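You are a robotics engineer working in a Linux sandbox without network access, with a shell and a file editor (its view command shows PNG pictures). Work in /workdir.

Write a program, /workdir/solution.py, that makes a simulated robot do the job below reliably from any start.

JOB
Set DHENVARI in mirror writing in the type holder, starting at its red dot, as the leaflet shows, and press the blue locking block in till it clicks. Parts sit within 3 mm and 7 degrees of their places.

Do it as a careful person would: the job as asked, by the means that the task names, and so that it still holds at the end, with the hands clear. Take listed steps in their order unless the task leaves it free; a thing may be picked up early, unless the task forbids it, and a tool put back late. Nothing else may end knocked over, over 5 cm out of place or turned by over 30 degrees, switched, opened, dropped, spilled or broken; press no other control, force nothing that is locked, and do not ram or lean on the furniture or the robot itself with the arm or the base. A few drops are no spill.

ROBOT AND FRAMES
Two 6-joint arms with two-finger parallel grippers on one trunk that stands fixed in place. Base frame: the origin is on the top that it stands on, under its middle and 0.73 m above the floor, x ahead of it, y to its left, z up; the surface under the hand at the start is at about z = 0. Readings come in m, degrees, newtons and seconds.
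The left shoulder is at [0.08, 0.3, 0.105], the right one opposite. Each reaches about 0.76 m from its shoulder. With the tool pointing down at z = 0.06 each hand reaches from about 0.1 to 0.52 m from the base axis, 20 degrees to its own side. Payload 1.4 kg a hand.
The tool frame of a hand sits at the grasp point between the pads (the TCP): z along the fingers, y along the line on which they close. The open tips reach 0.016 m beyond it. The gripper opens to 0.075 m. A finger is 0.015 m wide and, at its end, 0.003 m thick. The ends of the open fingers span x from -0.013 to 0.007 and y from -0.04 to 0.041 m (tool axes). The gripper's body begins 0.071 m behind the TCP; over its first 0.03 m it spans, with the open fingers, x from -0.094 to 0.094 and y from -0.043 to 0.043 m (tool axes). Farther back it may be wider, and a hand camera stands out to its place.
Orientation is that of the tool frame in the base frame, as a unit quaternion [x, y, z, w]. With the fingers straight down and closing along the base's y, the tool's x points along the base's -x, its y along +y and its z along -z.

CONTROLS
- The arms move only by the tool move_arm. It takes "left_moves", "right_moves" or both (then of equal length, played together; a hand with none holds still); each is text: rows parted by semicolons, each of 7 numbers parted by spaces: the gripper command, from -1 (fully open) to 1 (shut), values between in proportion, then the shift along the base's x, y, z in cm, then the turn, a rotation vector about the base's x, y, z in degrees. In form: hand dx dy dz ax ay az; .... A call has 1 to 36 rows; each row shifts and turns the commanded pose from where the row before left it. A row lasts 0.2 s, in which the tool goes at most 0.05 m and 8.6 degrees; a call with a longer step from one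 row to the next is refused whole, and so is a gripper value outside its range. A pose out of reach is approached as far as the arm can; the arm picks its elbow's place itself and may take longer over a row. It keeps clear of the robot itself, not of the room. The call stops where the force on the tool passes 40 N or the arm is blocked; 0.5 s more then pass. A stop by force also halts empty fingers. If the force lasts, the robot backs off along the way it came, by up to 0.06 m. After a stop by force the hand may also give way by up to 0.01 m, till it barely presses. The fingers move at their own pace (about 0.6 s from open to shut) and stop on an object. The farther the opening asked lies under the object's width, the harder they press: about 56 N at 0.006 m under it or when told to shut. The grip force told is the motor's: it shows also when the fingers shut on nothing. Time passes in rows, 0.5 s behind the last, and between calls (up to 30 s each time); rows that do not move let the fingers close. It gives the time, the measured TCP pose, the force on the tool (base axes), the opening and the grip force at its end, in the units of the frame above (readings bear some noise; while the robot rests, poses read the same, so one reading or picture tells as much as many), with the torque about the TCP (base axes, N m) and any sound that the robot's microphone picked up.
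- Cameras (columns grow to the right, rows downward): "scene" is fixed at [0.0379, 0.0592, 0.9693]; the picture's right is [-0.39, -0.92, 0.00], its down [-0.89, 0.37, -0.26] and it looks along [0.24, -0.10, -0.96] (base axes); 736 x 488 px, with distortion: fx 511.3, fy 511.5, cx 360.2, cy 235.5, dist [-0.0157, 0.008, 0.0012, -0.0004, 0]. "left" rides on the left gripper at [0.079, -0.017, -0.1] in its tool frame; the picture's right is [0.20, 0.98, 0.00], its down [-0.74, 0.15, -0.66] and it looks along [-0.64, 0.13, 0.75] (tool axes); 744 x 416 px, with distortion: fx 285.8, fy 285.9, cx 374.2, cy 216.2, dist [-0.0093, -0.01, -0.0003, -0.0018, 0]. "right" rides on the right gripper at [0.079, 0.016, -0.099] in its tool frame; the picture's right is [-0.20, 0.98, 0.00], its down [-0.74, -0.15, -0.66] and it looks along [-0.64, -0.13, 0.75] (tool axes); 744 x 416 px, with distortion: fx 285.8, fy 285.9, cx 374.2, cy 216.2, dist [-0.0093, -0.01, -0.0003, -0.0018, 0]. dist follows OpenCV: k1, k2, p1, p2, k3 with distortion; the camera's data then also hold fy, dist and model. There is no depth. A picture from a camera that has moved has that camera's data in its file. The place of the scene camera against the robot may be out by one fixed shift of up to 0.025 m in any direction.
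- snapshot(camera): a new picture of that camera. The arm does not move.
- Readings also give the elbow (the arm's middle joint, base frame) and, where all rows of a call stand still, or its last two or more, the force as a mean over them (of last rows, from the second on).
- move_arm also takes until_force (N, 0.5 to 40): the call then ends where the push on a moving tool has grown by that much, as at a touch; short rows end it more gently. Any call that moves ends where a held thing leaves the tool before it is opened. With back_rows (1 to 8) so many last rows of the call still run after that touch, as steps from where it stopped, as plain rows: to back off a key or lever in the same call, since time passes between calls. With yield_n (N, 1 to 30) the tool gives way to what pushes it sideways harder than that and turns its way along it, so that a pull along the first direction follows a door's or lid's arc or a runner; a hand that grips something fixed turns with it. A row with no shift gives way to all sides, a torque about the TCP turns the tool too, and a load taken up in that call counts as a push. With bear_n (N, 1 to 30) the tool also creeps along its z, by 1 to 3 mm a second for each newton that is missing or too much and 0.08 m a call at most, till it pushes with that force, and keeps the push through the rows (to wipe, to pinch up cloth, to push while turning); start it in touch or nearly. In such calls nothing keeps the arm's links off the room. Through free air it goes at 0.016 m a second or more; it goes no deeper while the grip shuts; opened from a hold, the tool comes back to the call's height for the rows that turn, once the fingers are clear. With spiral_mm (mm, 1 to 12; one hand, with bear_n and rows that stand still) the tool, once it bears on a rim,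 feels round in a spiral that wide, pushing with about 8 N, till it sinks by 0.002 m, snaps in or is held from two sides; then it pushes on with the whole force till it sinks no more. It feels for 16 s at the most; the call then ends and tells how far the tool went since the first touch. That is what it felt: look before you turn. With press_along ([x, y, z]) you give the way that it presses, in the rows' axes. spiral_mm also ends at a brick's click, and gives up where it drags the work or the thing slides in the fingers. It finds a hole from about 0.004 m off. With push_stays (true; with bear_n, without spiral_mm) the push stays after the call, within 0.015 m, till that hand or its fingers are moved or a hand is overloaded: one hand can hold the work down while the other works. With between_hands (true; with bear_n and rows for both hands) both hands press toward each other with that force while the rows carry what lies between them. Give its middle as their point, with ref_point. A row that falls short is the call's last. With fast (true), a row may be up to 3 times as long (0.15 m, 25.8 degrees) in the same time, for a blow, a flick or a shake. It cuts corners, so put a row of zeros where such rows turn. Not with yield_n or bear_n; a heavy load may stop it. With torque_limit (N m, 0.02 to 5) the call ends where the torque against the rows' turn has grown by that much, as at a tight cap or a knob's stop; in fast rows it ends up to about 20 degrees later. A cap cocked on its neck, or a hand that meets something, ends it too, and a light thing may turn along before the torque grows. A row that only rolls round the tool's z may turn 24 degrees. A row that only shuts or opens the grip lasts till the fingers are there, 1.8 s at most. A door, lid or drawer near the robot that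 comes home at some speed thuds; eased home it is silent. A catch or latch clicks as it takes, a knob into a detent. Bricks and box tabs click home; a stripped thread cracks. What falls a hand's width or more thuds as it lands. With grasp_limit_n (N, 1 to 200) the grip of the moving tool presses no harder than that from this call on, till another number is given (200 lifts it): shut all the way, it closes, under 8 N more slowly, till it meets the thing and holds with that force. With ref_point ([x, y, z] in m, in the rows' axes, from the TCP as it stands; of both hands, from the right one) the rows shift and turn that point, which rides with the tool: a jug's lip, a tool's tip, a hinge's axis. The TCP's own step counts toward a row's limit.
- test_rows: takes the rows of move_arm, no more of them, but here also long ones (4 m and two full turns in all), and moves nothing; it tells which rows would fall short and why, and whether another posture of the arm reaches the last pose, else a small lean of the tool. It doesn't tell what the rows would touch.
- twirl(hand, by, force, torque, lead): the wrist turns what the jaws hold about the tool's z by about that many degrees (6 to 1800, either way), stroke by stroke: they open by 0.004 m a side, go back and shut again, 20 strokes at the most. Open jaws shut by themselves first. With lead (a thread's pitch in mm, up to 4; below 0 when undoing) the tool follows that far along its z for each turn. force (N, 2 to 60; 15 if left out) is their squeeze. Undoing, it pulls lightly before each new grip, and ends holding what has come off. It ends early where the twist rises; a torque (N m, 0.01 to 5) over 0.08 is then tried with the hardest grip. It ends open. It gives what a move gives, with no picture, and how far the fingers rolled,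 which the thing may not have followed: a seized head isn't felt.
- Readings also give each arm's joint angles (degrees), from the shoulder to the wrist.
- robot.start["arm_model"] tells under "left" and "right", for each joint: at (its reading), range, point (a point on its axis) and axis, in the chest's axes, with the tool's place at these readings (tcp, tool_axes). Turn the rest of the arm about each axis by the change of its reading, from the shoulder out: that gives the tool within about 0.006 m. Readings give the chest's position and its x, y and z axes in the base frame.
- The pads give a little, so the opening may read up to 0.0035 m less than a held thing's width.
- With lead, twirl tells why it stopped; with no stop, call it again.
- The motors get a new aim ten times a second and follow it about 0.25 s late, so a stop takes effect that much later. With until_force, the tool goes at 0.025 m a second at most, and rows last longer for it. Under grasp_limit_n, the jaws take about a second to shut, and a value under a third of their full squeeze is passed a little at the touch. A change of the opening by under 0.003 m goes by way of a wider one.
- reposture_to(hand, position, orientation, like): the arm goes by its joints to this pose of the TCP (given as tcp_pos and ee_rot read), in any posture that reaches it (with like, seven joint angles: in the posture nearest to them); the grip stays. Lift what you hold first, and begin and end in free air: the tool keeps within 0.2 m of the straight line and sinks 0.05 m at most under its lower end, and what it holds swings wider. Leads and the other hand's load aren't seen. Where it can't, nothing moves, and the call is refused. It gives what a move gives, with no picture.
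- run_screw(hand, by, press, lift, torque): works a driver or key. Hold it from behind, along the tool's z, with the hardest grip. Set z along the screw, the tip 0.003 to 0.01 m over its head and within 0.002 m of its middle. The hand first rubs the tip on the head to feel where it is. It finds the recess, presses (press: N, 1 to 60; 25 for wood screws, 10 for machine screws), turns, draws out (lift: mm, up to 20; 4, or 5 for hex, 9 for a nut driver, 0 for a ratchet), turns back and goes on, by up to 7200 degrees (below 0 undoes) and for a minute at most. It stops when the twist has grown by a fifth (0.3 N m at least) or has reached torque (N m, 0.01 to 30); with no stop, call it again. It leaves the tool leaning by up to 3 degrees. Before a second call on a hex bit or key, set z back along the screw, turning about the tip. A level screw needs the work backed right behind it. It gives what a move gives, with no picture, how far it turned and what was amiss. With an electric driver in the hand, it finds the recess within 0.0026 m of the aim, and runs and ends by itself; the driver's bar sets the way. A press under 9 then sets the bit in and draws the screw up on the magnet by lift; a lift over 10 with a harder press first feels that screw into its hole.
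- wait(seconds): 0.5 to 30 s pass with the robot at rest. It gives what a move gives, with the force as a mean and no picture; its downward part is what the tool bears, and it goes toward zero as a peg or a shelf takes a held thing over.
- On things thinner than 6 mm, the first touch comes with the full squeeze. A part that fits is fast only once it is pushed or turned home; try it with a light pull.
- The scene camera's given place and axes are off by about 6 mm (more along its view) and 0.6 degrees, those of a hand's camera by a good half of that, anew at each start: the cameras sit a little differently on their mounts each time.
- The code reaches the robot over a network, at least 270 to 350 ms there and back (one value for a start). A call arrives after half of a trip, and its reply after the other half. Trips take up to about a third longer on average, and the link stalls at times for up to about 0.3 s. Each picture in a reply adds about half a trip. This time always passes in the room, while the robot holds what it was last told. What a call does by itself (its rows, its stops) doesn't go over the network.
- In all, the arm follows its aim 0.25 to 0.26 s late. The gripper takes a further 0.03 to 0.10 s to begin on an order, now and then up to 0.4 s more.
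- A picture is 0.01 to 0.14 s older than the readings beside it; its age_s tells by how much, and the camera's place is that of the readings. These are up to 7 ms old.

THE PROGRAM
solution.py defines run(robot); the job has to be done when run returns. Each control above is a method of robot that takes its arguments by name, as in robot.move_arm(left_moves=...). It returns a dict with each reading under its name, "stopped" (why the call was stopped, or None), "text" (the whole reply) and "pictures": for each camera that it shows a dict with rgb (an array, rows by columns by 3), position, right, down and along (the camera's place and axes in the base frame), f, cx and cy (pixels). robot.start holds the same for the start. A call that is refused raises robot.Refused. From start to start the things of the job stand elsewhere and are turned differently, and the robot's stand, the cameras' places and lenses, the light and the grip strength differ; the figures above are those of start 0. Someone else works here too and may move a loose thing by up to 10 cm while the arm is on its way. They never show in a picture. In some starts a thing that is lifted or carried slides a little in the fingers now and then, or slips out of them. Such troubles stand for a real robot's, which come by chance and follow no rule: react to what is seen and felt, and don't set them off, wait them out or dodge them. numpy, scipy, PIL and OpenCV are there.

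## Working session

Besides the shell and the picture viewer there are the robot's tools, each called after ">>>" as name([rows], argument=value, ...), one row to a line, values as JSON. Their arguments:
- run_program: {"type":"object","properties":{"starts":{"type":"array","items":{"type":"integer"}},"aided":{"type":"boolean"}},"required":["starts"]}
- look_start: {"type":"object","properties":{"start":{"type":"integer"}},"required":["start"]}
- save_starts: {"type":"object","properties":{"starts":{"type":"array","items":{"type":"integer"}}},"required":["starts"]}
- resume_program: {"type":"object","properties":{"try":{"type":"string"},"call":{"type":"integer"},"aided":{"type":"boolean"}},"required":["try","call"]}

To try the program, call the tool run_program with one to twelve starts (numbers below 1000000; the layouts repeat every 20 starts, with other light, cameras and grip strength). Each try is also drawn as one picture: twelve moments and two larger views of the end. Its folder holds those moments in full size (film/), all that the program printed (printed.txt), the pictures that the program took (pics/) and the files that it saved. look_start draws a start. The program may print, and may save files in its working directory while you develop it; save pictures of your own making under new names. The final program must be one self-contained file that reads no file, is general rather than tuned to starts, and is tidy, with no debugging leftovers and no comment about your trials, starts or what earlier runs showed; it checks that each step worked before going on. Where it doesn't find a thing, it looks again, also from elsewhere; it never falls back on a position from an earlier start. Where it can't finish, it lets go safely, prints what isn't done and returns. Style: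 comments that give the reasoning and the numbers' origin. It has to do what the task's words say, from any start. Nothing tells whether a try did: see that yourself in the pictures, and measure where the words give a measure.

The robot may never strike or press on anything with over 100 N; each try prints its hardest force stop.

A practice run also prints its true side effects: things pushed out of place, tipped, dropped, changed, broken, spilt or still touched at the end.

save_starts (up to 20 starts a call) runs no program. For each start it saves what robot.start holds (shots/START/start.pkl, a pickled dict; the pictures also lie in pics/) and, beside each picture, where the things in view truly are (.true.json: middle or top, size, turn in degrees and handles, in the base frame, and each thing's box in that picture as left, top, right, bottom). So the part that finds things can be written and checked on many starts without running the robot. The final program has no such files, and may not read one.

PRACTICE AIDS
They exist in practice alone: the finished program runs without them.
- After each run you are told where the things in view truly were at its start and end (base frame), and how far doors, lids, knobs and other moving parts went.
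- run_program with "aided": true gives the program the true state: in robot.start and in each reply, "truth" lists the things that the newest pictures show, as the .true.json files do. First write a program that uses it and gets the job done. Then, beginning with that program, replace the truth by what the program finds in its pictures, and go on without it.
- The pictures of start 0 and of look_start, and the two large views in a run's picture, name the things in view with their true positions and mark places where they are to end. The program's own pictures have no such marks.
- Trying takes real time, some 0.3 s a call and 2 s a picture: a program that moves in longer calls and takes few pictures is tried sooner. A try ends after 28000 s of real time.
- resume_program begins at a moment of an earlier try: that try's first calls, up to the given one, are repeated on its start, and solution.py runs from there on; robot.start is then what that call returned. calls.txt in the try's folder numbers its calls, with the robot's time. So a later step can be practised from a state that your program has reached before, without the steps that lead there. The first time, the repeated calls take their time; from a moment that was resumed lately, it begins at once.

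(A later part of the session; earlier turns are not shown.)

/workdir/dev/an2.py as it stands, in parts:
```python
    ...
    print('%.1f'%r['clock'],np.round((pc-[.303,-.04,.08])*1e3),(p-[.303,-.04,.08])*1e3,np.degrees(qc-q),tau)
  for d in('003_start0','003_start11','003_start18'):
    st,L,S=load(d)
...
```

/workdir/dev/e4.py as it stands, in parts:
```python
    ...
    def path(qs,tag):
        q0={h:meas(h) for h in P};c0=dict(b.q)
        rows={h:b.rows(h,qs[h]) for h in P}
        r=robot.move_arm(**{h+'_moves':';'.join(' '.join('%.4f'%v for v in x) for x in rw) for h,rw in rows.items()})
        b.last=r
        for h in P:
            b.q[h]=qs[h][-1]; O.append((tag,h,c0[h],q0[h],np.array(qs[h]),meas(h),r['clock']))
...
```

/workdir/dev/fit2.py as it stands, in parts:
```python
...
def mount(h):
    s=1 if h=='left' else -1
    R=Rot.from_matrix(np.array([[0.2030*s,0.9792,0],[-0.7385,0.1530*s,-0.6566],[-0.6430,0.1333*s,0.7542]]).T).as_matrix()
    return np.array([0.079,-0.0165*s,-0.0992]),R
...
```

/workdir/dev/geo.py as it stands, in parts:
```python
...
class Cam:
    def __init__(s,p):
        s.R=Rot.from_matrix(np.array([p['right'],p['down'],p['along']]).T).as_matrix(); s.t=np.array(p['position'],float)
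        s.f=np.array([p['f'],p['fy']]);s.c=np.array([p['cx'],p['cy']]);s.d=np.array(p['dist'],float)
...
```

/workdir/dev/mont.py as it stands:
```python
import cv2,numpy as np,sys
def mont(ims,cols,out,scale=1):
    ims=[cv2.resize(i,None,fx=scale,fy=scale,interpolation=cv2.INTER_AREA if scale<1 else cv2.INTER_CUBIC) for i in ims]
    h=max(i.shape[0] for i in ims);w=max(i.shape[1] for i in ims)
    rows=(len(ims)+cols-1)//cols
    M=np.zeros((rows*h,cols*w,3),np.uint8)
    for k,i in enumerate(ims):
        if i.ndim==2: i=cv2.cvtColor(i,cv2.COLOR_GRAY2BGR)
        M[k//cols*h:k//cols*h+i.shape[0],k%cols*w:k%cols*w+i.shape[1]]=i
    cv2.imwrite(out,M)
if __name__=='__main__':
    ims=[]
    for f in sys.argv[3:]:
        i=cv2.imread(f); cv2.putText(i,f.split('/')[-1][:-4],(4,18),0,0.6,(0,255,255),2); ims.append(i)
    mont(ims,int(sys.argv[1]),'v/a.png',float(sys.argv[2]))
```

View /workdir/v/a.png

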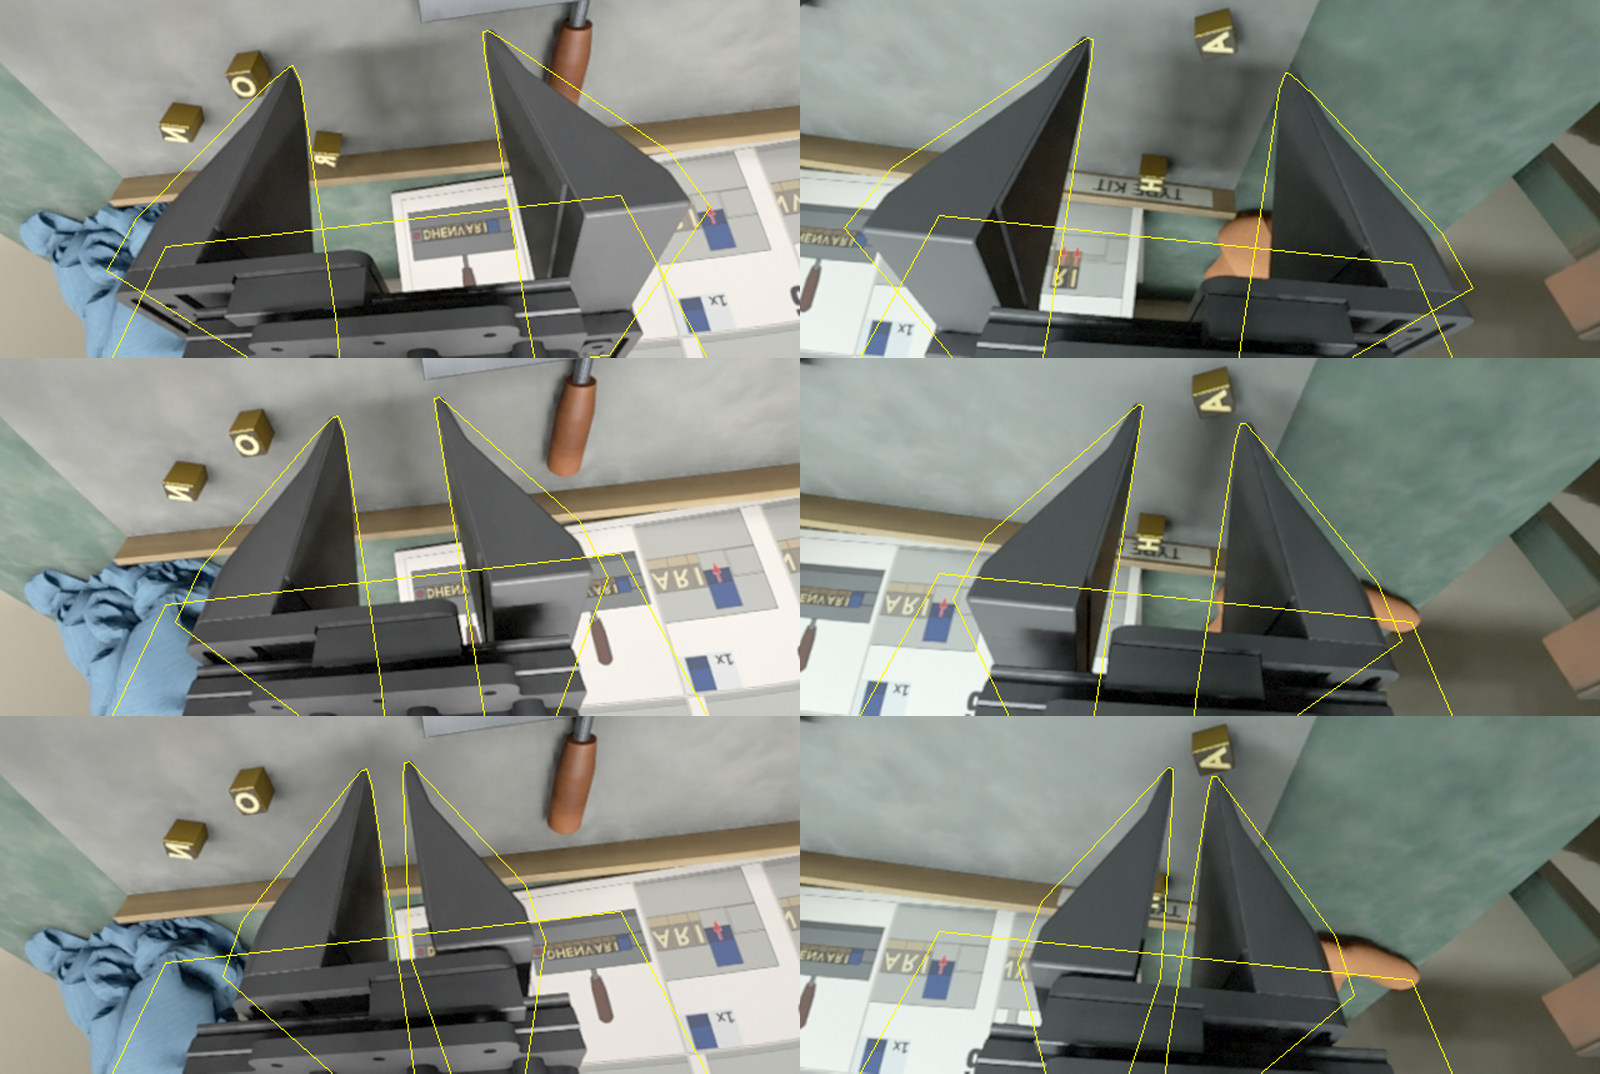

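```bash
cd /workdir; mkdir -p src; cat > src/a_head.py <<'EOF'
import copy
import itertools

import cv2
import numpy as np
from scipy.spatial.transform import Rotation

MM = 0.001
DEG = np.pi / 180
UP = np.array([0.0, 0.0, 1.0])
HANDS = ("left", "right")

# ------------------------------------------------------------------------------- the kit
# All planning is done in the kit's frame: origin on the table under the middle of the slot,
# x toward the handle, y away from the red dot. Sizes are measured on the kit itself.
HOLDER_TOP = 34 * MM
HOLDER_HALF = (40 * MM, 86.5 * MM)
SLOT_HALF = (10.7 * MM, 64.5 * MM)
SLOT_FLOOR = 24 * MM
RED_DOT = np.array([0.0, -75.5 * MM, HOLDER_TOP])
BOARD_TOP = 12 * MM
BOARD_X = (-90 * MM, 170 * MM)
BOARD_HALF_Y = 360 * MM
RAIL_X = 162 * MM
RAIL_TOP = 36 * MM
EOF
cat > src/b_geom.py <<'EOF'


# ------------------------------------------------------------------------------- geometry
def rot(vector):
    return cv2.Rodrigues(np.asarray(vector, float))[0]


def rot_z(angle):
    return rot([0, 0, angle])


def rotvec(matrix):
    return Rotation.from_matrix(matrix).as_rotvec()


def cross_matrix(v):
    return np.array([[0, -v[2], v[1]], [v[2], 0, -v[0]], [-v[1], v[0], 0]])


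def norm(v):
    return np.linalg.norm(v, axis=-1)


class Pose:
    """A rigid frame: position p and axes R (as columns)."""

    def __init__(self, p=(0, 0, 0), R=None):
        self.p = np.array(p, float)
        self.R = np.eye(3) if R is None else np.array(R, float)

    def __mul__(self, other):
        return Pose(self.p + self.R @ other.p, self.R @ other.R)

    def inverse(self):
        return Pose(-self.R.T @ self.p, self.R.T)

    def apply(self, points):
        return np.asarray(points) @ self.R.T + self.p

    def shifted(self, by):
        return Pose(self.p + by, self.R)

    def moved(self, twist):
        """Shifted by twist[:3] and turned about its own origin by twist[3:] (outer axes)."""
        return Pose(self.p + twist[:3], rot(twist[3:]) @ self.R)

    def minus(self, other):
        """The twist that moves other onto this pose."""
        return np.r_[self.p - other.p, rotvec(self.R @ other.R.T)]


def pointing_down(yaw, tilt=0.0):
    """Tool axes: fingers down, the camera on the side opposite to yaw, raised by tilt."""
    return rot_z(yaw) @ np.diag([-1.0, 1.0, -1.0]) @ rot([0, tilt, 0])


def corners(size):
    return np.array(list(itertools.product((-0.5, 0.5), repeat=3))) * size


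def sample(image, pixels):
    """Bilinear values of an image at an array of (column, row) places."""
    flat = pixels.reshape(-1, 2).astype(np.float32)
    count = len(flat)
    grid = np.pad(flat, ((0, -count % 1024), (0, 0))).reshape(-1, 1024, 2)
    values = cv2.remap(image, grid, None, cv2.INTER_LINEAR, borderMode=cv2.BORDER_REPLICATE)
    return values.reshape((-1,) + image.shape[2:])[:count].reshape(pixels.shape[:-1] + image.shape[2:])


# ------------------------------------------------------------------------------- pictures
# Sections through a finger in tool axes: z, x from, x to, thickness (from its outline in the
# hand cameras' pictures). The body behind the fingers follows the data sheet.
FINGER_SECTIONS = np.array([(16, -5, 3, 2), (0, -12, 6, 6), (-30, -40, 7, 16),
                            (-52, -80, 7, 27), (-66, -90, 7, 27)]) * MM
BODY_BOX = np.array([(-94, 2), (-46, 46), (-101, -68)]) * MM


def gripper_hulls(opening):
    """Corner points (tool axes) of the two fingers and of the body."""
    fingers = [np.array([(x, side * (opening / 2 + y), z) for z, x0, x1, thick in FINGER_SECTIONS
                         for x in (x0, x1) for y in (0, thick)]) for side in (-1, 1)]
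    return fingers + [np.array(list(itertools.product(*BODY_BOX)))]


class View:
    """One picture with its lens and the camera's pose (x right, y down, z along the view)."""

    def __init__(self, picture):
        self.rgb = np.asarray(picture["rgb"])
        self.focal = np.array([picture["f"], picture.get("fy", picture["f"])])
        self.middle = np.array([picture["cx"], picture["cy"]])
        self.dist = np.array(picture.get("dist", np.zeros(5)), float)
        axes = np.array([picture["right"], picture["down"], picture["along"]]).T
        self.pose = Pose(picture["position"], Rotation.from_matrix(axes).as_matrix())
        self.free = np.ones(self.rgb.shape[:2], np.float32)   # 0 where the gripper hides the view

    def at(self, pose):
        other = copy.copy(self)
        other.pose = pose
        return other

    def log_colour(self):
        """Logarithms make contrasts independent of the light; the offset tames dark grain."""
        return np.log(self.rgb.astype(np.float32) + 16)

    def project(self, points):
        local = (np.asarray(points) - self.pose.p) @ self.pose.R
        depth = np.maximum(local[..., 2], 1e-3)
        x, y = local[..., 0] / depth, local[..., 1] / depth
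        r2 = np.minimum(x * x + y * y, 2.6)   # the lens model holds only out to the corners
        k1, k2, p1, p2 = self.dist[:4]
        radial = 1 + k1 * r2 + k2 * r2 * r2
        bent = np.stack([x * radial + 2 * p1 * x * y + p2 * (r2 + 2 * x * x),
                         y * radial + p1 * (r2 + 2 * y * y) + 2 * p2 * x * y], -1)
        return np.clip(bent * self.focal + self.middle, -4000, 4000)

    def rays(self, pixels):
        pixels = np.asarray(pixels, float)
        scaled = ((pixels - self.middle) / self.focal).reshape(-1, 1, 2)
        flat = cv2.undistortPoints(scaled, np.eye(3), self.dist).reshape(pixels.shape)
        return np.concatenate([flat, np.ones(pixels.shape[:-1] + (1,))], -1) @ self.pose.R.T

    def on_plane(self, pixels, height):
        """Where the pixels' rays meet a level plane (very far off for rays that rise)."""
        rays = self.rays(pixels)
        return self.pose.p + rays * ((height - self.pose.p[2]) / np.minimum(rays[..., 2:], -1e-3))

    def sees(self, points, margin=3):
        pixels = self.project(points)
        size = np.array(self.rgb.shape[1::-1])
        inside = ((pixels >= margin) & (pixels <= size - 1 - margin)).all(-1)
        ahead = (np.asarray(points) - self.pose.p) @ self.pose.R[:, 2] > 0.02
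        return inside & ahead & (sample(self.free, pixels) > 0.5)

    def hide(self, points, grow=0):
        """Marks the outline of a convex thing as hidden."""
        hull = cv2.convexHull(np.round(self.project(points)).astype(np.int32))
        cv2.fillConvexPoly(self.free, hull, 0)
        if grow:
            cv2.polylines(self.free, [hull], True, 0, 2 * grow)

    def pixel_rates(self, points):
        """How the points' pixels change with a twist of the camera: (points, 2, 6)."""
        step = 1e-4
        here = self.project(points)
        return np.stack([self.at(self.pose.moved(step * unit)).project(points) - here
                         for unit in np.eye(6)], -1) / step


def find_red_dots(view):
    """Pixels of round, pure red spots (the handle is browner and long)."""
    red, green, blue = np.moveaxis(view.rgb.astype(np.float32), -1, 0)
    mask = (red > 1.35 * green) & (red > 50) & (np.abs(green - blue) < 0.15 * red)
    mask = cv2.morphologyEx(mask.astype(np.uint8), cv2.MORPH_OPEN, np.ones((3, 3)))
    count, labels, stats, centres = cv2.connectedComponentsWithStats(mask)
    dots = []
    for i in range(1, count):
        if 15 < stats[i, cv2.CC_STAT_AREA] < 1500:
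            outline = view.on_plane(np.argwhere(labels == i)[:, ::-1], HOLDER_TOP)[:, :2]
            # A disc's radius is twice the spread of its points; the dot's is 5.5 mm.
            radii = 2 * np.sqrt(np.maximum(np.linalg.eigvalsh(np.cov(outline.T)), 0))
            if radii[0] > 3.8 * MM and radii[1] < 7.2 * MM:
                dots.append(centres[i])
    return dots


def kit_edges(camera):
    """The kit's straight edges that a camera at this place can see: (from, to)."""
    hx, hy = HOLDER_HALF
    sx, sy = SLOT_HALF
    edges = []
    for s in (-1, 1):
        edges += [((s * hx, -hy, HOLDER_TOP), (s * hx, hy, HOLDER_TOP)),
                  ((-hx, s * hy, HOLDER_TOP), (hx, s * hy, HOLDER_TOP)),
                  ((s * sx, -hy, HOLDER_TOP), (s * sx, hy, HOLDER_TOP)),
                  ((-sx, s * sy, HOLDER_TOP), (sx, s * sy, HOLDER_TOP)),
                  ((BOARD_X[0], s * BOARD_HALF_Y, BOARD_TOP), (RAIL_X, s * BOARD_HALF_Y, BOARD_TOP))]
        if s * camera[0] > hx + 0.02:
            edges.append(((s * hx, -hy, BOARD_TOP), (s * hx, hy, BOARD_TOP)))
        if s * camera[1] > hy + 0.02:
            edges.append(((-hx, s * hy, BOARD_TOP), (hx, s * hy, BOARD_TOP)))
    along_y = [(BOARD_X[0], BOARD_TOP), (BOARD_X[1], RAIL_TOP)]
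    if camera[0] < RAIL_X - 0.02:
        along_y += [(RAIL_X, BOARD_TOP), (RAIL_X, RAIL_TOP)]
    edges += [((x, -BOARD_HALF_Y, z), (x, BOARD_HALF_Y, z)) for x, z in along_y]
    return np.array(edges)


def edge_pieces(view, edges, length):
    """Cuts edges into visible pieces of about that many pixels: middles, normals, edge numbers."""
    middles, normals, owners = [], [], []
    for number, (start, end) in enumerate(edges):
        points = np.linspace(start, end, 200)
        pixels = view.project(points)
        seen = view.sees(points, 6) & (norm(points - view.pose.p) < 0.45)
        steps = norm(np.diff(pixels, axis=0)) * (seen[1:] & seen[:-1])
        way = np.cumsum(steps)
        count = int(way[-1] / length)
        for i in np.searchsorted(way, (np.arange(count) + 0.5) * way[-1] / max(count, 1)):
            along = (pixels[i + 1] - pixels[i]) / steps[i]
            middles.append(points[i])
            normals.append((-along[1], along[0]))
            owners.append(number)
    return np.reshape(middles, (-1, 3)), np.reshape(normals, (-1, 2)), np.array(owners, int)


def edge_peaks(view, image, pixels, normals, reach, length=12, keep=5):
    """Offsets along the normals, and strengths (0 to 1), of the best edges near the pixels.

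    The blurred square of the gradient peaks on steps and on the middle of thin seams alike."""
    offsets = np.arange(-reach - 3, reach + 3.01, 0.5)
    along = np.linspace(-length / 2, length / 2, 7)[:, None] * normals[:, None, ::-1] * (1, -1)
    across = pixels[:, None] + offsets[:, None] * normals[:, None]
    profile = sample(image, across[:, :, None] + along[:, None]).mean(2)
    energy = (np.gradient(profile, 0.5, axis=1) ** 2).mean(-1).astype(np.float32)
    energy = np.sqrt(cv2.GaussianBlur(energy, (13, 1), 2.2))
    before, here, after = energy[:, :-2], energy[:, 1:-1], energy[:, 2:]
    size = np.array(view.rgb.shape[1::-1])
    usable = (sample(view.free, across) > 0.5) & ((across > 1) & (across < size - 2)).all(-1)
    peak = (here > before) & (here >= after) & (np.abs(offsets[1:-1]) <= reach) & usable[:, 1:-1]
    # Grain gives gradients near 0.006 a pixel, the faintest true edges about 0.03.
    strength = np.where(peak, here ** 2 / (here ** 2 + 0.025 ** 2), 0)
    place = offsets[1:-1] + 0.25 * (after - before) / np.maximum(2 * here - before - after, 1e-9)
    best = np.argsort(-here * peak, axis=1)[:, :keep]
    return np.take_along_axis(place, best, 1), np.take_along_axis(strength, best, 1)


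def match_edges(rates, offsets, strengths, starts, prior_mean, prior_info, widths):
    """Fits several guesses to the edge peaks by soft assignment with a narrowing window.

    Returns the best guess, its score, and each piece's weight and matched offset."""
    x = np.array(starts, float)
    for width in widths:
        miss = offsets - (x @ rates.T)[:, :, None]
        vote = strengths * np.exp(-0.5 * (miss / width) ** 2)
        total = vote.sum(-1)
        weight = total / (total + 0.15) / width ** 2
        target = (vote * offsets).sum(-1) / (total + 1e-9)
        info = (weight[:, None] * rates.T) @ rates + prior_info
        x = np.linalg.solve(info, ((weight * target) @ rates + prior_info @ prior_mean)[..., None])[..., 0]
    off_prior = x - prior_mean
    scores = vote.max(-1).sum(-1) - 0.5 * ((off_prior @ prior_info) * off_prior).sum(-1)
    best = np.argmax(scores)
    return x[best], scores[best], weight[best] * widths[-1] ** 2, target[best]


def fit_kit(view, covariance):
    """Finds the camera's pose from the kit's edges, given a guess with this covariance.

    Returns the pose, the information matrix of the edges alone, the pose's offset that they
    ask for (as information vector) and the share of the edges that matched; or None."""
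    image, guess = view.log_colour(), view.pose
    prior_info = np.linalg.inv(covariance)
    random = np.random.default_rng(0)
    for stage in range(3):
        points, normals, owners = edge_pieces(view, kit_edges(view.pose.p), 14)
        if len(points) < 12:
            return None
        rates = np.einsum("ni,nij->nj", normals, view.pixel_rates(points))
        spread = np.sqrt(np.percentile(((rates @ covariance) * rates).sum(1), 80))
        reach = (np.clip(3.5 * spread, 5, 45), 5, 3)[stage]
        offsets, strengths = edge_peaks(view, image, view.project(points), normals, reach,
                                        keep=int(3 + reach / 6))
        starts, widths = np.zeros((1, 6)), [1.2, 1.0, 0.8, 0.8, 0.8]
        if stage == 0:
            starts = random.multivariate_normal(np.zeros(6), covariance, int(np.clip(25 * spread, 20, 400)))
            widths = np.geomspace(np.clip(spread / 2, 1.5, 5), 1.2, 12)
        twist, _, weight, target = match_edges(rates, offsets, strengths, starts,
                                               guess.minus(view.pose), prior_info, widths)
        view = view.at(view.pose.moved(twist))
    # The pieces of one edge share its errors (bevels, glints), so they count as about four.
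    shared = weight / (1 + np.bincount(owners, weight)[owners] / 4) / 0.5 ** 2
    info = (shared * rates.T) @ rates
    return view.pose, info, (shared * (target - rates @ twist)) @ rates, weight.mean()
EOF
cat > src/c_arm.py <<'EOF'


# ------------------------------------------------------------------------------- arm model
JOINTS = [0, 1, 3, 4, 5, 6]            # the third entry of the robot's lists is no joint
WRIST = np.array([-44, 0, -166]) * MM  # where the last two axes meet, in tool axes
LINK_MASSES = np.array([1.2, 1.0, 0.45, 0.4, 0.8])   # rough; only the sag's shape rests on them
# What is not known of an arm, as slices of one vector, and how large it may be (data sheet).
OFFSETS, SAG, BASE, MOUNT = slice(0, 6), slice(6, 12), slice(12, 18), slice(18, 24)
ERROR_SIZES = np.r_[np.array([1, 1, 1, 2.5, 1.5, 2.5]) * DEG, np.array([0.01, 0.15, 0.2, 0.8, 0.8, 0.01]) * DEG,
                    np.array([15, 15, 5]) * MM, np.array([0.2, 0.2, 1.5]) * DEG, [3.5 * MM] * 3, [0.35 * DEG] * 3]
# What one picture's camera pose may differ from the calibrated model (play in the gears).
PLAY = np.diag(np.r_[[0.6 * MM] * 3, [0.2 * DEG] * 3] ** 2)


class ArmModel:
    """Kinematics of one arm, both as the motors read it and as calibrated against the kit."""

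    def __init__(self, start, hand):
        model = start["arm_model"][hand]
        chest = Pose(start["chest position"], np.array(start["chest axes"]).T)
        axes = np.array(model["axis"])[JOINTS] @ chest.R.T
        self.axes = axes / norm(axes)[:, None]
        self.points = chest.apply(np.array(model["point"])[JOINTS])
        self.rest = np.radians(model["at"])[JOINTS]
        self.range = np.radians(model["range"])[JOINTS]
        self.tool = chest * Pose(model["tcp"], Rotation.from_matrix(np.array(model["tool_axes"]).T).as_matrix())
        self.mount = self.tool.inverse() * View(start["pictures"][hand]).pose
        self.base = Pose()                # first guess of the robot's frame in the kit's frame
        self.errors = np.zeros(len(ERROR_SIZES))
        self.covariance = np.diag(ERROR_SIZES ** 2)
        self.sightings = []               # (joint angles, camera pose, information, pull)
        self.mount_sighting = (np.zeros((6, 6)), np.zeros(6))

    def chain(self, q):
        """The tool's pose, and each joint's axis and point, in the robot's frame."""
        R, p = np.eye(3), np.zeros(3)
        axes, points = np.empty((6, 3)), np.empty((6, 3))
        for j, angle in enumerate(q - self.rest):
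            axes[j], points[j] = R @ self.axes[j], R @ self.points[j] + p
            R = R @ rot(self.axes[j] * angle)
            p = points[j] - R @ self.points[j]
        return Pose(p, R) * self.tool, axes, points

    def read_pose(self, q):
        return self.chain(q)[0]

    def solve(self, pose, q=None):
        """Joint angles at which the motors read this pose (elbow up), or None."""
        if q is None:
            wrist = pose.apply(WRIST) - self.points[0]
            q = np.array([np.arctan2(wrist[1], wrist[0]) * self.axes[0][2], 25 * DEG, 77 * DEG, 78 * DEG, 90 * DEG, 0])
            x_axis = self.read_pose(q).R.T @ pose.R[:, 0]
            q[5] = np.arctan2(x_axis[1], x_axis[0]) * (self.axes[5] @ self.tool.R[:, 2])
        for _ in range(25):
            tool, axes, points = self.chain(q)
            miss = pose.minus(tool)
            if np.abs(miss).max() < 1e-5:
                return q
            rates = np.vstack([np.cross(axes, tool.p - points).T, axes.T])
            step = np.linalg.solve(rates.T @ rates + 1e-7 * np.eye(6), rates.T @ miss)
            q = q + step * min(1, 0.5 / np.abs(step).max())
        return None

    def margin(self, q):
        """How far the joints are from their stops, and the elbow from being straight."""
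        if q is None:
            return -np.inf
        return min((q - self.range[:, 0]).min(), (self.range[:, 1] - q).min(), q[2] - 20 * DEG)

    def gravity_torques(self, q):
        tool, axes, points = self.chain(q)
        centres = np.vstack([(points[1:5] + points[2:6]) / 2, tool.apply([-0.04, 0, -0.09])])
        beyond = np.triu(np.ones((6, 6)))[:, 1:] * LINK_MASSES
        levers = beyond @ centres - beyond.sum(1)[:, None] * points
        return -9.81 * (levers[:, 1] * axes[:, 0] - levers[:, 0] * axes[:, 1])

    def true_base(self):
        """The robot's frame in the kit's frame; its error turns about the shoulder."""
        return (self.base * Pose(self.points[0])).moved(self.errors[BASE]) * Pose(-self.points[0])

    def true_mount(self):
        return self.mount.moved(self.errors[MOUNT])

    def bent(self, q):
        return q + self.errors[OFFSETS] + self.errors[SAG] * self.gravity_torques(q)

    def true_pose(self, q):
        return self.true_base() * self.read_pose(self.bent(q))

    def true_solve(self, pose, q=None):
        """Motor angles that truly put the tool at this pose in the kit's frame, or None."""
        bent = self.solve(self.true_base().inverse() * pose, None if q is None else self.bent(q))
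        if bent is None:
            return None
        q = bent - self.errors[OFFSETS]
        return q + bent - self.bent(q)

    def camera(self, q):
        """The camera's pose in the kit's frame, and its rates with the arm's errors (6 x 24)."""
        base, torques = self.true_base(), self.gravity_torques(q)
        tool, axes, points = self.chain(q + self.errors[OFFSETS] + self.errors[SAG] * torques)
        tool, axes, points = base * tool, axes @ base.R.T, base.apply(points)
        camera = tool * self.true_mount()
        rates = np.zeros((6, len(self.errors)))
        rates[:, OFFSETS] = np.vstack([np.cross(axes, camera.p - points).T, axes.T])
        rates[:, SAG] = rates[:, OFFSETS] * torques
        rates[:, BASE] = np.eye(6)
        rates[:3, BASE][:, 3:] = -cross_matrix(camera.p - base.apply(self.points[0]))
        rates[:, MOUNT] = np.kron(np.eye(2), tool.R)
        return camera, rates

    def calibrate(self):
        """Least-squares estimate of the arm's errors from all its sightings of the kit."""
        for _ in range(2):
            info = np.diag(ERROR_SIZES ** -2.0)
            pull = -info @ self.errors
            info[MOUNT, MOUNT] += self.mount_sighting[0]
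            pull[MOUNT] += self.mount_sighting[1] - self.mount_sighting[0] @ self.errors[MOUNT]
            for q, seen, seen_info, seen_pull in self.sightings:
                camera, rates = self.camera(q)
                soften = np.linalg.inv(np.eye(6) + seen_info @ PLAY)
                info += rates.T @ soften @ seen_info @ rates
                pull += rates.T @ soften @ (seen_info @ seen.minus(camera) + seen_pull)
            self.covariance = np.linalg.inv(info)
            self.errors = self.errors + self.covariance @ pull
EOF
cat > dev/lib.py <<'EOF'
import glob,pickle,sys,time
sys.path.insert(0,'/workdir/dev')
from mont import mont
for f in sorted(glob.glob('/workdir/src/*.py')): exec(compile(open(f).read(),f,'exec'))
np.set_printoptions(precision=2,suppress=True,linewidth=190)
def load(d):
    st,L=pickle.load(open(f'/workdir/runs/{d}/log.pkl','rb'))
    S=[dict(cam=e[1],pic=e[2]['pictures'][e[1]],truth=e[2].get('truth'),rd=e[3]) for e in L if e[0]=='snap']
    return st,L,S
def bgr(v): return np.ascontiguousarray(v.rgb[:,:,::-1])
def dline(im,v,a,b,col=(0,255,255),k=1):
    P=np.linspace(a,b,40);ok=((P-v.pose.p)@v.pose.R)[:,2]>0.03
    uv=(v.project(P[ok])+0.5)*k-0.5
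    if len(uv)>1: cv2.polylines(im,[np.round(uv*16).astype(np.int32)],False,col,1,cv2.LINE_AA,4)
EOF
cat > dev/t1.py <<'EOF'
from lib import *
def calib(d,h,verbose=False,passes=2):
    st,L,S=load(d);m=ArmModel(st,h);S=[s for s in S if s['cam']==h]
    T={t['name']:t for t in st['truth']};c=T['type kit board']['centre'];org=np.array([c[0]-.04,c[1],0])
    m.base=Pose(-org)
    for s in S:
        v=s['v']=View(s['pic']);s['org']=org
        s['q']=m.solve(v.pose*m.mount.inverse(),np.radians(s['rd'][h+'_joint angles'])[JOINTS])
        s['dots']=find_red_dots(v)
    S.sort(key=lambda s:-len(s['dots']))
    for p in range(passes):
        new=[]
        for s in S:
            v=s['v'];v.free[:]=1
            for H in gripper_hulls(s['rd'][h+'_opening']): v.at(m.true_mount()).hide(H,4 if p else 12)
            cam,A=m.camera(s['q']);v.pose=cam;t=time.time()
            r=fit_kit(v,A@m.covariance@A.T+PLAY*(1 if p==0 else 4));s['r']=r
            if r is None: continue
            v.pose=r[0]
            if verbose:
                tw=r[0].minus(cam); dt=(r[0]*m.true_mount().inverse()).p-m.true_pose(s['q']).p
                print(p,len(s['dots']),'share %.2f'%r[3],tw[:3]*1e3,np.degrees(tw[3:]),'tcp',dt*1e3,'sd',np.sqrt(np.diag(np.linalg.inv(r[1]+np.eye(6)*100)))[:3]*1e3,'%.2fs'%(time.time()-t))
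            if r[3]>0.5:
                if p==0: m.sightings.append((s['q'],)+r[:3]);m.calibrate()
                else: new.append((s['q'],)+r[:3])
        if p: m.sightings=new;m.calibrate()
    return m,S
if __name__=='__main__':
    m,S=calib(sys.argv[1],sys.argv[2],True)
    e=m.errors;print(np.degrees(e[OFFSETS]),np.degrees(e[SAG]),e[BASE][:3]*1e3,np.degrees(e[BASE][3:]),e[MOUNT][:3]*1e3,np.degrees(e[MOUNT][3:]))
    ims=[]
    for s in S[:4]:
        im=bgr(s['v'])
        for a,b in kit_edges(s['v'].pose.p): dline(im,s['v'],a,b)
        ims.append(im)
    mont(ims,2,'v/a.png')
EOF
export OMP_NUM_THREADS=1 OPENBLAS_NUM_THREADS=1; time python dev/t1.py 003_start0 right
```

```text
0 1 share 0.75 [13.49  1.99 -0.29] [-1.92  0.13  3.64] tcp [10.59 -6.33 -1.53] sd [0.31 0.36 0.45] 0.43s
0 1 share 0.77 [-2.11  0.83 -4.45] [-0.17  0.87 -0.06] tcp [-3.59  0.61 -3.36] sd [0.87 1.06 0.76] 0.11s
0 1 share 0.79 [-2.51  0.53  0.3 ] [-0.16  0.85  0.19] tcp [-4.28  0.3  -0.19] sd [0.46 0.55 0.4 ] 0.17s
0 1 share 0.80 [-1.88 -0.98  0.05] [-0.76  0.71  0.01] tcp [-3.11 -2.3   0.2 ] sd [0.21 0.9  0.57] 0.11s
0 1 share 0.82 [-0.63 -0.27  0.12] [-0.11  0.32 -0.01] tcp [-1.19 -0.48  0.05] sd [0.41 0.7  0.71] 0.09s
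0 1 share 0.76 [ 1.18 -0.38 -0.61] [ 0.38  0.07 -0.17] tcp [ 1.26  0.29 -0.13] sd [0.39 0.36 0.45] 0.09s
0 1 share 0.79 [-0.1  -0.66 -0.55] [0.26 0.06 0.13] tcp [-0.27 -0.   -0.55] sd [0.48 0.24 0.26] 0.11s
0 0 share 0.78 [-0.11  0.68  0.04] [-0.13  0.46  0.1 ] tcp [-0.81  0.52 -0.13] sd [0.36 0.38 0.38] 0.10s
0 0 share 0.80 [ 1.16 -0.52 -1.81] [-0.25  0.14 -0.17] tcp [ 1.15 -0.96 -2.16] sd [0.32 0.68 0.45] 0.10s
0 0 share 0.75 [-0.67 -0.06  0.78] [ 0.3  -0.11  0.14] tcp [-0.58  0.31  0.87] sd [ 0.49 98.85  0.67] 0.07s
0 0 share 0.85 [ 2.43 -1.45  1.12] [ 0.34 -0.31 -0.04] tcp [ 2.96 -0.9   1.42] sd [0.38 0.92 0.9 ] 0.08s
0 0 share 0.85 [-0.91 -0.92  1.3 ] [ 0.04  0.2  -0.24] tcp [-1.44 -1.12  1.03] sd [5.1  2.85 2.18] 0.08s
0 0 share 0.84 [-0.95  0.84  0.95] [0.16 0.18 0.01] tcp [-1.26  1.13  0.77] sd [2.76 1.61 0.49] 0.07s
0 0 share 0.85 [-0.91 -0.58  0.94] [ 0.32 -0.24 -0.24] tcp [-0.24 -0.21  1.49] sd [6.87 0.84 8.12] 0.07s
0 0 share 0.86 [ 0.15  0.47 -0.34] [ 0.31 -0.04  0.1 ] tcp [0.09 1.06 0.09] sd [3.21 0.6  0.46] 0.07s
0 0 share 0.85 [ 0.08 -0.42 -0.05] [ 0.05  0.07 -0.11] tcp [ 0.1  -0.38 -0.01] sd [3.65 0.4  1.23] 0.07s
0 0 share 0.81 [-0.65 -0.39  0.35] [ 0.11 -0.09 -0.19] tcp [-0.45 -0.45  0.49] sd [0.4  0.71 0.8 ] 0.08s
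0 0 share 0.82 [-0.8   0.03  0.81] [ 0.14 -0.19 -0.08] tcp [-0.35  0.26  1.04] sd [0.98 0.51 1.39] 0.08s
0 0 share 0.77 [-0.51  0.36  0.55] [0.03 0.01 0.09] tcp [-0.46  0.5   0.51] sd [4.34 3.27 3.94] 0.08s
0 0 share 0.85 [-0.13  0.77  0.45] [0.09 0.1  0.09] tcp [-0.21  1.    0.28] sd [5.85 3.37 2.39] 0.07s
1 1 share 0.78 [ 0.33  0.65 -0.31] [-0.08 -0.24 -0.  ] tcp [ 0.67  0.54 -0.75] sd [0.29 0.35 0.34] 0.12s
1 1 share 0.77 [-0.44 -0.72 -0.27] [-0.02 -0.03 -0.15] tcp [-0.33 -0.54 -0.32] sd [0.84 1.05 0.76] 0.10s
1 1 share 0.79 [-0.29  0.88 -0.1 ] [0.04 0.12 0.16] tcp [-0.72  0.99 -0.09] sd [0.45 0.54 0.41] 0.12s
1 1 share 0.80 [-0.24  0.3  -0.69] [-0.18 -0.04  0.06] tcp [-0.12  0.05 -0.46] sd [0.2  0.82 0.52] 0.11s
1 1 share 0.81 [0.16 0.31 0.03] [-0.08 -0.03  0.03] tcp [0.24 0.2  0.14] sd [0.37 0.64 0.63] 0.10s
1 1 share 0.77 [ 0.27  0.28 -0.66] [ 0.11  0.04 -0.09] tcp [ 0.32  0.47 -0.52] sd [0.38 0.35 0.44] 0.11s
1 1 share 0.79 [-0.31  0.06 -1.11] [ 0.09 -0.05  0.15] tcp [-0.26  0.43 -1.01] sd [0.47 0.24 0.25] 0.14s
1 0 share 0.78 [-0.11  0.68 -0.18] [-0.09  0.18  0.15] tcp [-0.25  0.64 -0.21] sd [0.35 0.37 0.38] 0.13s
1 0 share 0.78 [ 0.63 -0.65 -0.96] [-0.13  0.05 -0.14] tcp [ 0.75 -0.88 -1.15] sd [0.26 0.53 0.45] 0.12s
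1 0 share 0.77 [-1.05 -0.01  0.87] [ 0.08 -0.22  0.18] tcp [-0.8  -0.09  0.66] sd [ 0.47 98.67  0.64] 0.10s
1 0 share 0.83 [ 1.79 -0.32 -0.48] [0.07 0.03 0.01] tcp [ 1.74 -0.2  -0.54] sd [0.38 0.93 0.9 ] 0.09s
1 0 share 0.86 [-0.72  0.13  2.38] [-0.07  0.28 -0.2 ] tcp [-1.36 -0.23  2.09] sd [5.22 2.86 2.19] 0.09s
1 0 share 0.84 [-0.11  0.39 -0.05] [0.02 0.24 0.05] tcp [-0.47  0.41 -0.01] sd [2.76 1.61 0.49] 0.09s
1 0 share 0.83 [-0.23 -0.75  0.7 ] [ 0.24 -0.08 -0.22] tcp [ 0.13 -0.53  1.02] sd [6.56 0.78 7.77] 0.08s
1 0 share 0.83 [ 0.41  0.39 -0.35] [ 0.22 -0.01  0.11] tcp [ 0.27  0.83 -0.06] sd [2.22 0.54 0.4 ] 0.08s
1 0 share 0.84 [ 0.4  -0.99 -0.52] [ 0.24  0.11 -0.12] tcp [ 0.37 -0.61 -0.24] sd [3.16 0.32 1.1 ] 0.08s
1 0 share 0.81 [-0.47 -0.54 -0.11] [ 0.12 -0.12 -0.2 ] tcp [-0.23 -0.6   0.08] sd [0.38 0.72 0.8 ] 0.11s
1 0 share 0.81 [-0.6  -0.1   0.69] [ 0.14 -0.08 -0.12] tcp [-0.29  0.12  0.89] sd [0.97 0.5  1.37] 0.09s
1 0 share 0.81 [-0.35  0.71  0.79] [-0.1   0.02  0.12] tcp [-0.29  0.66  0.86] sd [4.31 3.2  3.89] 0.08s
1 0 share 0.85 [-0.45  1.51  1.53] [-0.01  0.19  0.06] tcp [-0.72  1.52  1.42] sd [5.9  3.34 2.4 ] 0.08s
[-0.05 -0.05  0.64  1.9  -0.51 -3.77] [ 0.    0.02  0.13 -0.04  0.89  0.  ] [13.39  2.87  1.07] [-0.01 -0.58 -0.11] [ 2.12 -0.74 -1.02] [ 0.26  0.29 -0.05]
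real	0m7.593s
user	0m6.014s
sys	0m0.437s
```

View /workdir/v/a.png

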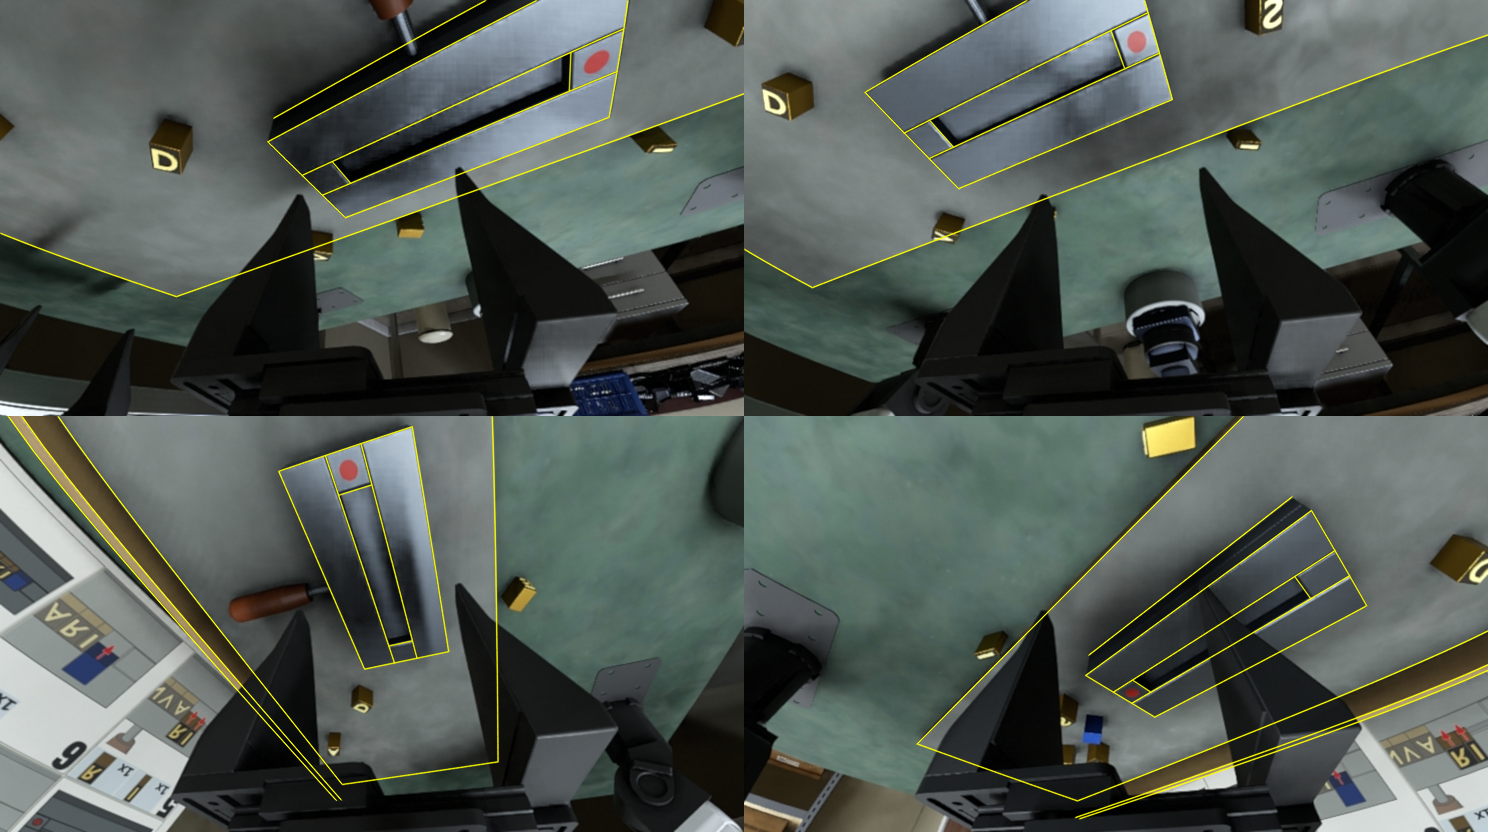

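```bash
cd /workdir; export OMP_NUM_THREADS=1 OPENBLAS_NUM_THREADS=1; cat > dev/t2.py <<'EOF'
from t1 import *
import collections
ALL=[]
for d in('003_start0','003_start11','003_start18'):
    for h in HANDS:
        m,S=calib(d,h);e=m.errors
        print(d,h,np.degrees(e[OFFSETS]),np.degrees(e[SAG]),e[BASE][:3]*1e3,np.degrees(e[BASE][3:]),e[MOUNT][:3]*1e3,np.degrees(e[MOUNT][3:]),'min share',min(s['r'][3] for s in S if s['r']))
        ALL.append((d,h,m,S))
pickle.dump([(d,h,m,[dict(v=s['v'],q=s['q'],org=s['org'],truth=s['truth'],rd=s['rd']) for s in S]) for d,h,m,S in ALL],open('dev/all.pkl','wb'))
E=collections.defaultdict(list)
for d,h,m,S in ALL:
    for s in S:
        v=s['v'];ed=kit_edges(v.pose.p);P,N,O=edge_pieces(v,ed,14)
        if len(P)<12: continue
        off,st=edge_peaks(v,v.log_colour(),v.project(P),N,2.5,keep=1)
        J=-np.einsum('ni,nij->nj',N,v.pixel_rates(P))[:,:3]
        for o,j,of,w in zip(O,J,off[:,0],st[:,0]):
            a,b=ed[o];ax=0 if a[0]==b[0] else 1
            if w>0.5:E[('xy'[ax],round(a[ax]*1e3,1),round(a[2]*1e3))].append((j[ax]/1e3,j[2]/1e3,of))
for k in sorted(E):
    A=np.array(E[k]);w=np.ones(len(A))
    for i in range(5):
        x=np.linalg.lstsq(A[:,:2]*w[:,None],A[:,2]*w,rcond=None)[0];r=A[:,2]-A[:,:2]@x;w=1/np.sqrt(1+(r/.5)**2)
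    print(k,len(A),'shift mm',x,'med res px %.2f'%np.median(np.abs(r)))
EOF
python dev/t2.py
cat > dev/t3.py <<'EOF'
from lib import *
ALL=pickle.load(open('dev/all.pkl','rb'))
res=0.1e-3;g=np.arange(-120,120)*res+res/2
X,Y=np.meshgrid(g,-g);out=[];TT={}
for L in 'dhenvarios':
    C=[]
    for d,h,m,S in ALL:
        for s in S:
            t=[t for t in s['truth'] if t['name']==f'letter {L} slug']
            if not t or t[0]['tilt']: continue
            t=t[0];v=s['v'];P=Pose(np.array(t['centre'])-s['org'],rot_z(t['yaw']*DEG)).apply(np.stack([X,Y,X*0+.012],-1))
            r=v.pose.p-P[120,120]
            if norm(r)<0.19 and r[2]/norm(r)>0.65 and v.sees(P[::60,::60],8).all():
                im=sample(v.rgb.astype(np.float32),v.project(P))[...,:2].mean(-1);lo,hi=np.percentile(im[40:200,70:170],[10,95]);C.append(np.clip((im-lo)/(hi-lo),0,1).astype(np.float32))
    ref=np.mean(C,0);mask=np.zeros((240,240),np.uint8);w=int(t['size'][0]*5e3) if isinstance(t,dict) else 75;mask[25:215,125-w:115+w]=1
    for it in range(3):
        A=[];W=[]
        for c in C:
            try:
                cc,M=cv2.findTransformECC(ref*mask,c,np.eye(2,3,dtype=np.float32),cv2.MOTION_EUCLIDEAN,(3,50,1e-5),mask,9)
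                if cc>.85: A.append(cv2.warpAffine(c,M,(240,240),flags=cv2.INTER_LINEAR|cv2.WARP_INVERSE_MAP));W.append(M)
            except cv2.error: pass
        if A: ref=np.mean(A,0)
    TT[L]=ref;ys,xs=np.nonzero((ref>.5)&(mask>0));print(L,len(C),len(A),'x',(xs.min()-120)/10,(xs.max()-119)/10,'y',(120-ys.min())/10,(119-ys.max())/10)
    out.append((ref*255).astype(np.uint8))
pickle.dump(TT,open('dev/tmpl.pkl','wb'))
mont(out,5,'v/a.png',1.25)
EOF
python dev/t3.py
```

```text
003_start0 left [-0.02 -0.16  0.47  0.55  0.06  1.6 ] [0.   0.02 0.06 0.39 0.1  0.  ] [ 5.91  0.32 -1.25] [ 0.17 -0.5   0.05] [-1.29  5.77  3.66] [-0.32  0.05 -0.15] min share 0.7378177613524806
003_start0 right [-0.05 -0.05  0.64  1.9  -0.51 -3.77] [ 0.    0.02  0.13 -0.04  0.89  0.  ] [13.39  2.87  1.07] [-0.01 -0.58 -0.11] [ 2.12 -0.74 -1.02] [ 0.26  0.29 -0.05] min share 0.765971396989679
003_start11 left [-0.01 -0.2   0.47  0.05 -0.21  0.09] [ 0.    0.03  0.09  0.14 -0.02  0.  ] [ 4.68 -0.26  0.16] [ 0.2  -0.5   0.01] [-3.21  1.75  0.82] [ 0.07 -0.12 -0.03] min share 0.7122145755496703
003_start11 right [ 0.05 -0.49  0.35 -1.68  0.65 -1.8 ] [0.   0.05 0.09 0.01 0.93 0.  ] [-3.3   1.61  2.73] [-0.03 -0.34  0.12] [-5.23  1.58 -3.05] [ 0.13  0.48 -0.09] min share 0.7151354430054021
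003_start18 left [-0.05  0.02  0.39  2.07 -0.46 -0.73] [ 0.    0.03  0.1   0.36 -0.02  0.  ] [13.68 -1.04 -0.05] [ 0.09 -0.51  0.12] [-2.81  0.77 -0.66] [ 0.11 -0.24  0.01] min share 0.7149054277369862
003_start18 right [-0.11 -0.42  0.85  1.09 -1.27  1.95] [0.   0.06 0.15 0.2  0.8  0.  ] [12.77 -2.26  2.92] [-0.48 -0.68 -0.24] [ 2.02  0.42 -3.34] [-0.44  0.2   0.04] min share 0.7530481177601411
('x', np.float64(-90.0), 12) 1654 shift mm [-0.04  0.04] med res px 0.12
('x', np.float64(-40.0), 12) 284 shift mm [-0.05  1.59] med res px 0.14
('x', np.float64(-40.0), 34) 605 shift mm [ 0.17 -0.16] med res px 0.22
('x', np.float64(-10.7), 34) 688 shift mm [-0.36 -0.86] med res px 0.43
('x', np.float64(10.7), 34) 715 shift mm [ 0.27 -0.63] med res px 0.36
('x', np.float64(40.0), 12) 58 shift mm [0.07 0.64] med res px 0.18
('x', np.float64(40.0), 34) 659 shift mm [-0.07  0.34] med res px 0.29
('x', np.float64(162.0), 12) 1672 shift mm [0.23 0.52] med res px 0.16
('x', np.float64(162.0), 36) 1641 shift mm [ 0.32 -0.86] med res px 0.14
('x', np.float64(170.0), 36) 1557 shift mm [-0.12  0.02] med res px 0.17
('y', np.float64(-360.0), 12) 632 shift mm [-0.    0.01] med res px 0.07
('y', np.float64(-86.5), 12) 95 shift mm [-0.03  0.8 ] med res px 0.12
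('y', np.float64(-86.5), 34) 256 shift mm [-0.14  0.07] med res px 0.20
('y', np.float64(-64.5), 34) 48 shift mm [-0.73 -1.19] med res px 0.37
('y', np.float64(64.5), 34) 87 shift mm [ 0.63 -1.26] med res px 0.39
('y', np.float64(86.5), 12) 149 shift mm [0.14 0.97] med res px 0.23
('y', np.float64(86.5), 34) 413 shift mm [ 0.06 -0.08] med res px 0.25
('y', np.float64(360.0), 12) 745 shift mm [0.01 0.04] med res px 0.10
d 6 6 x -5.9 6.0 y 7.4 -7.6
h 4 4 x -6.4 5.9 y 7.5 -7.3
e 6 6 x -4.9 5.1 y 7.5 -7.3
n 3 3 x -6.4 6.9 y 7.1 -8.2
v 4 4 x -5.8 5.2 y 7.5 -7.3
a 1 1 x -6.4 6.2 y 8.0 -6.8
r 4 4 x -5.3 5.7 y 7.2 -7.9
i 3 3 x -1.7 1.5 y 7.3 -7.6
o 4 4 x -6.6 6.8 y 7.6 -7.1
s 2 2 x -4.7 5.6 y 7.7 -7.1
```

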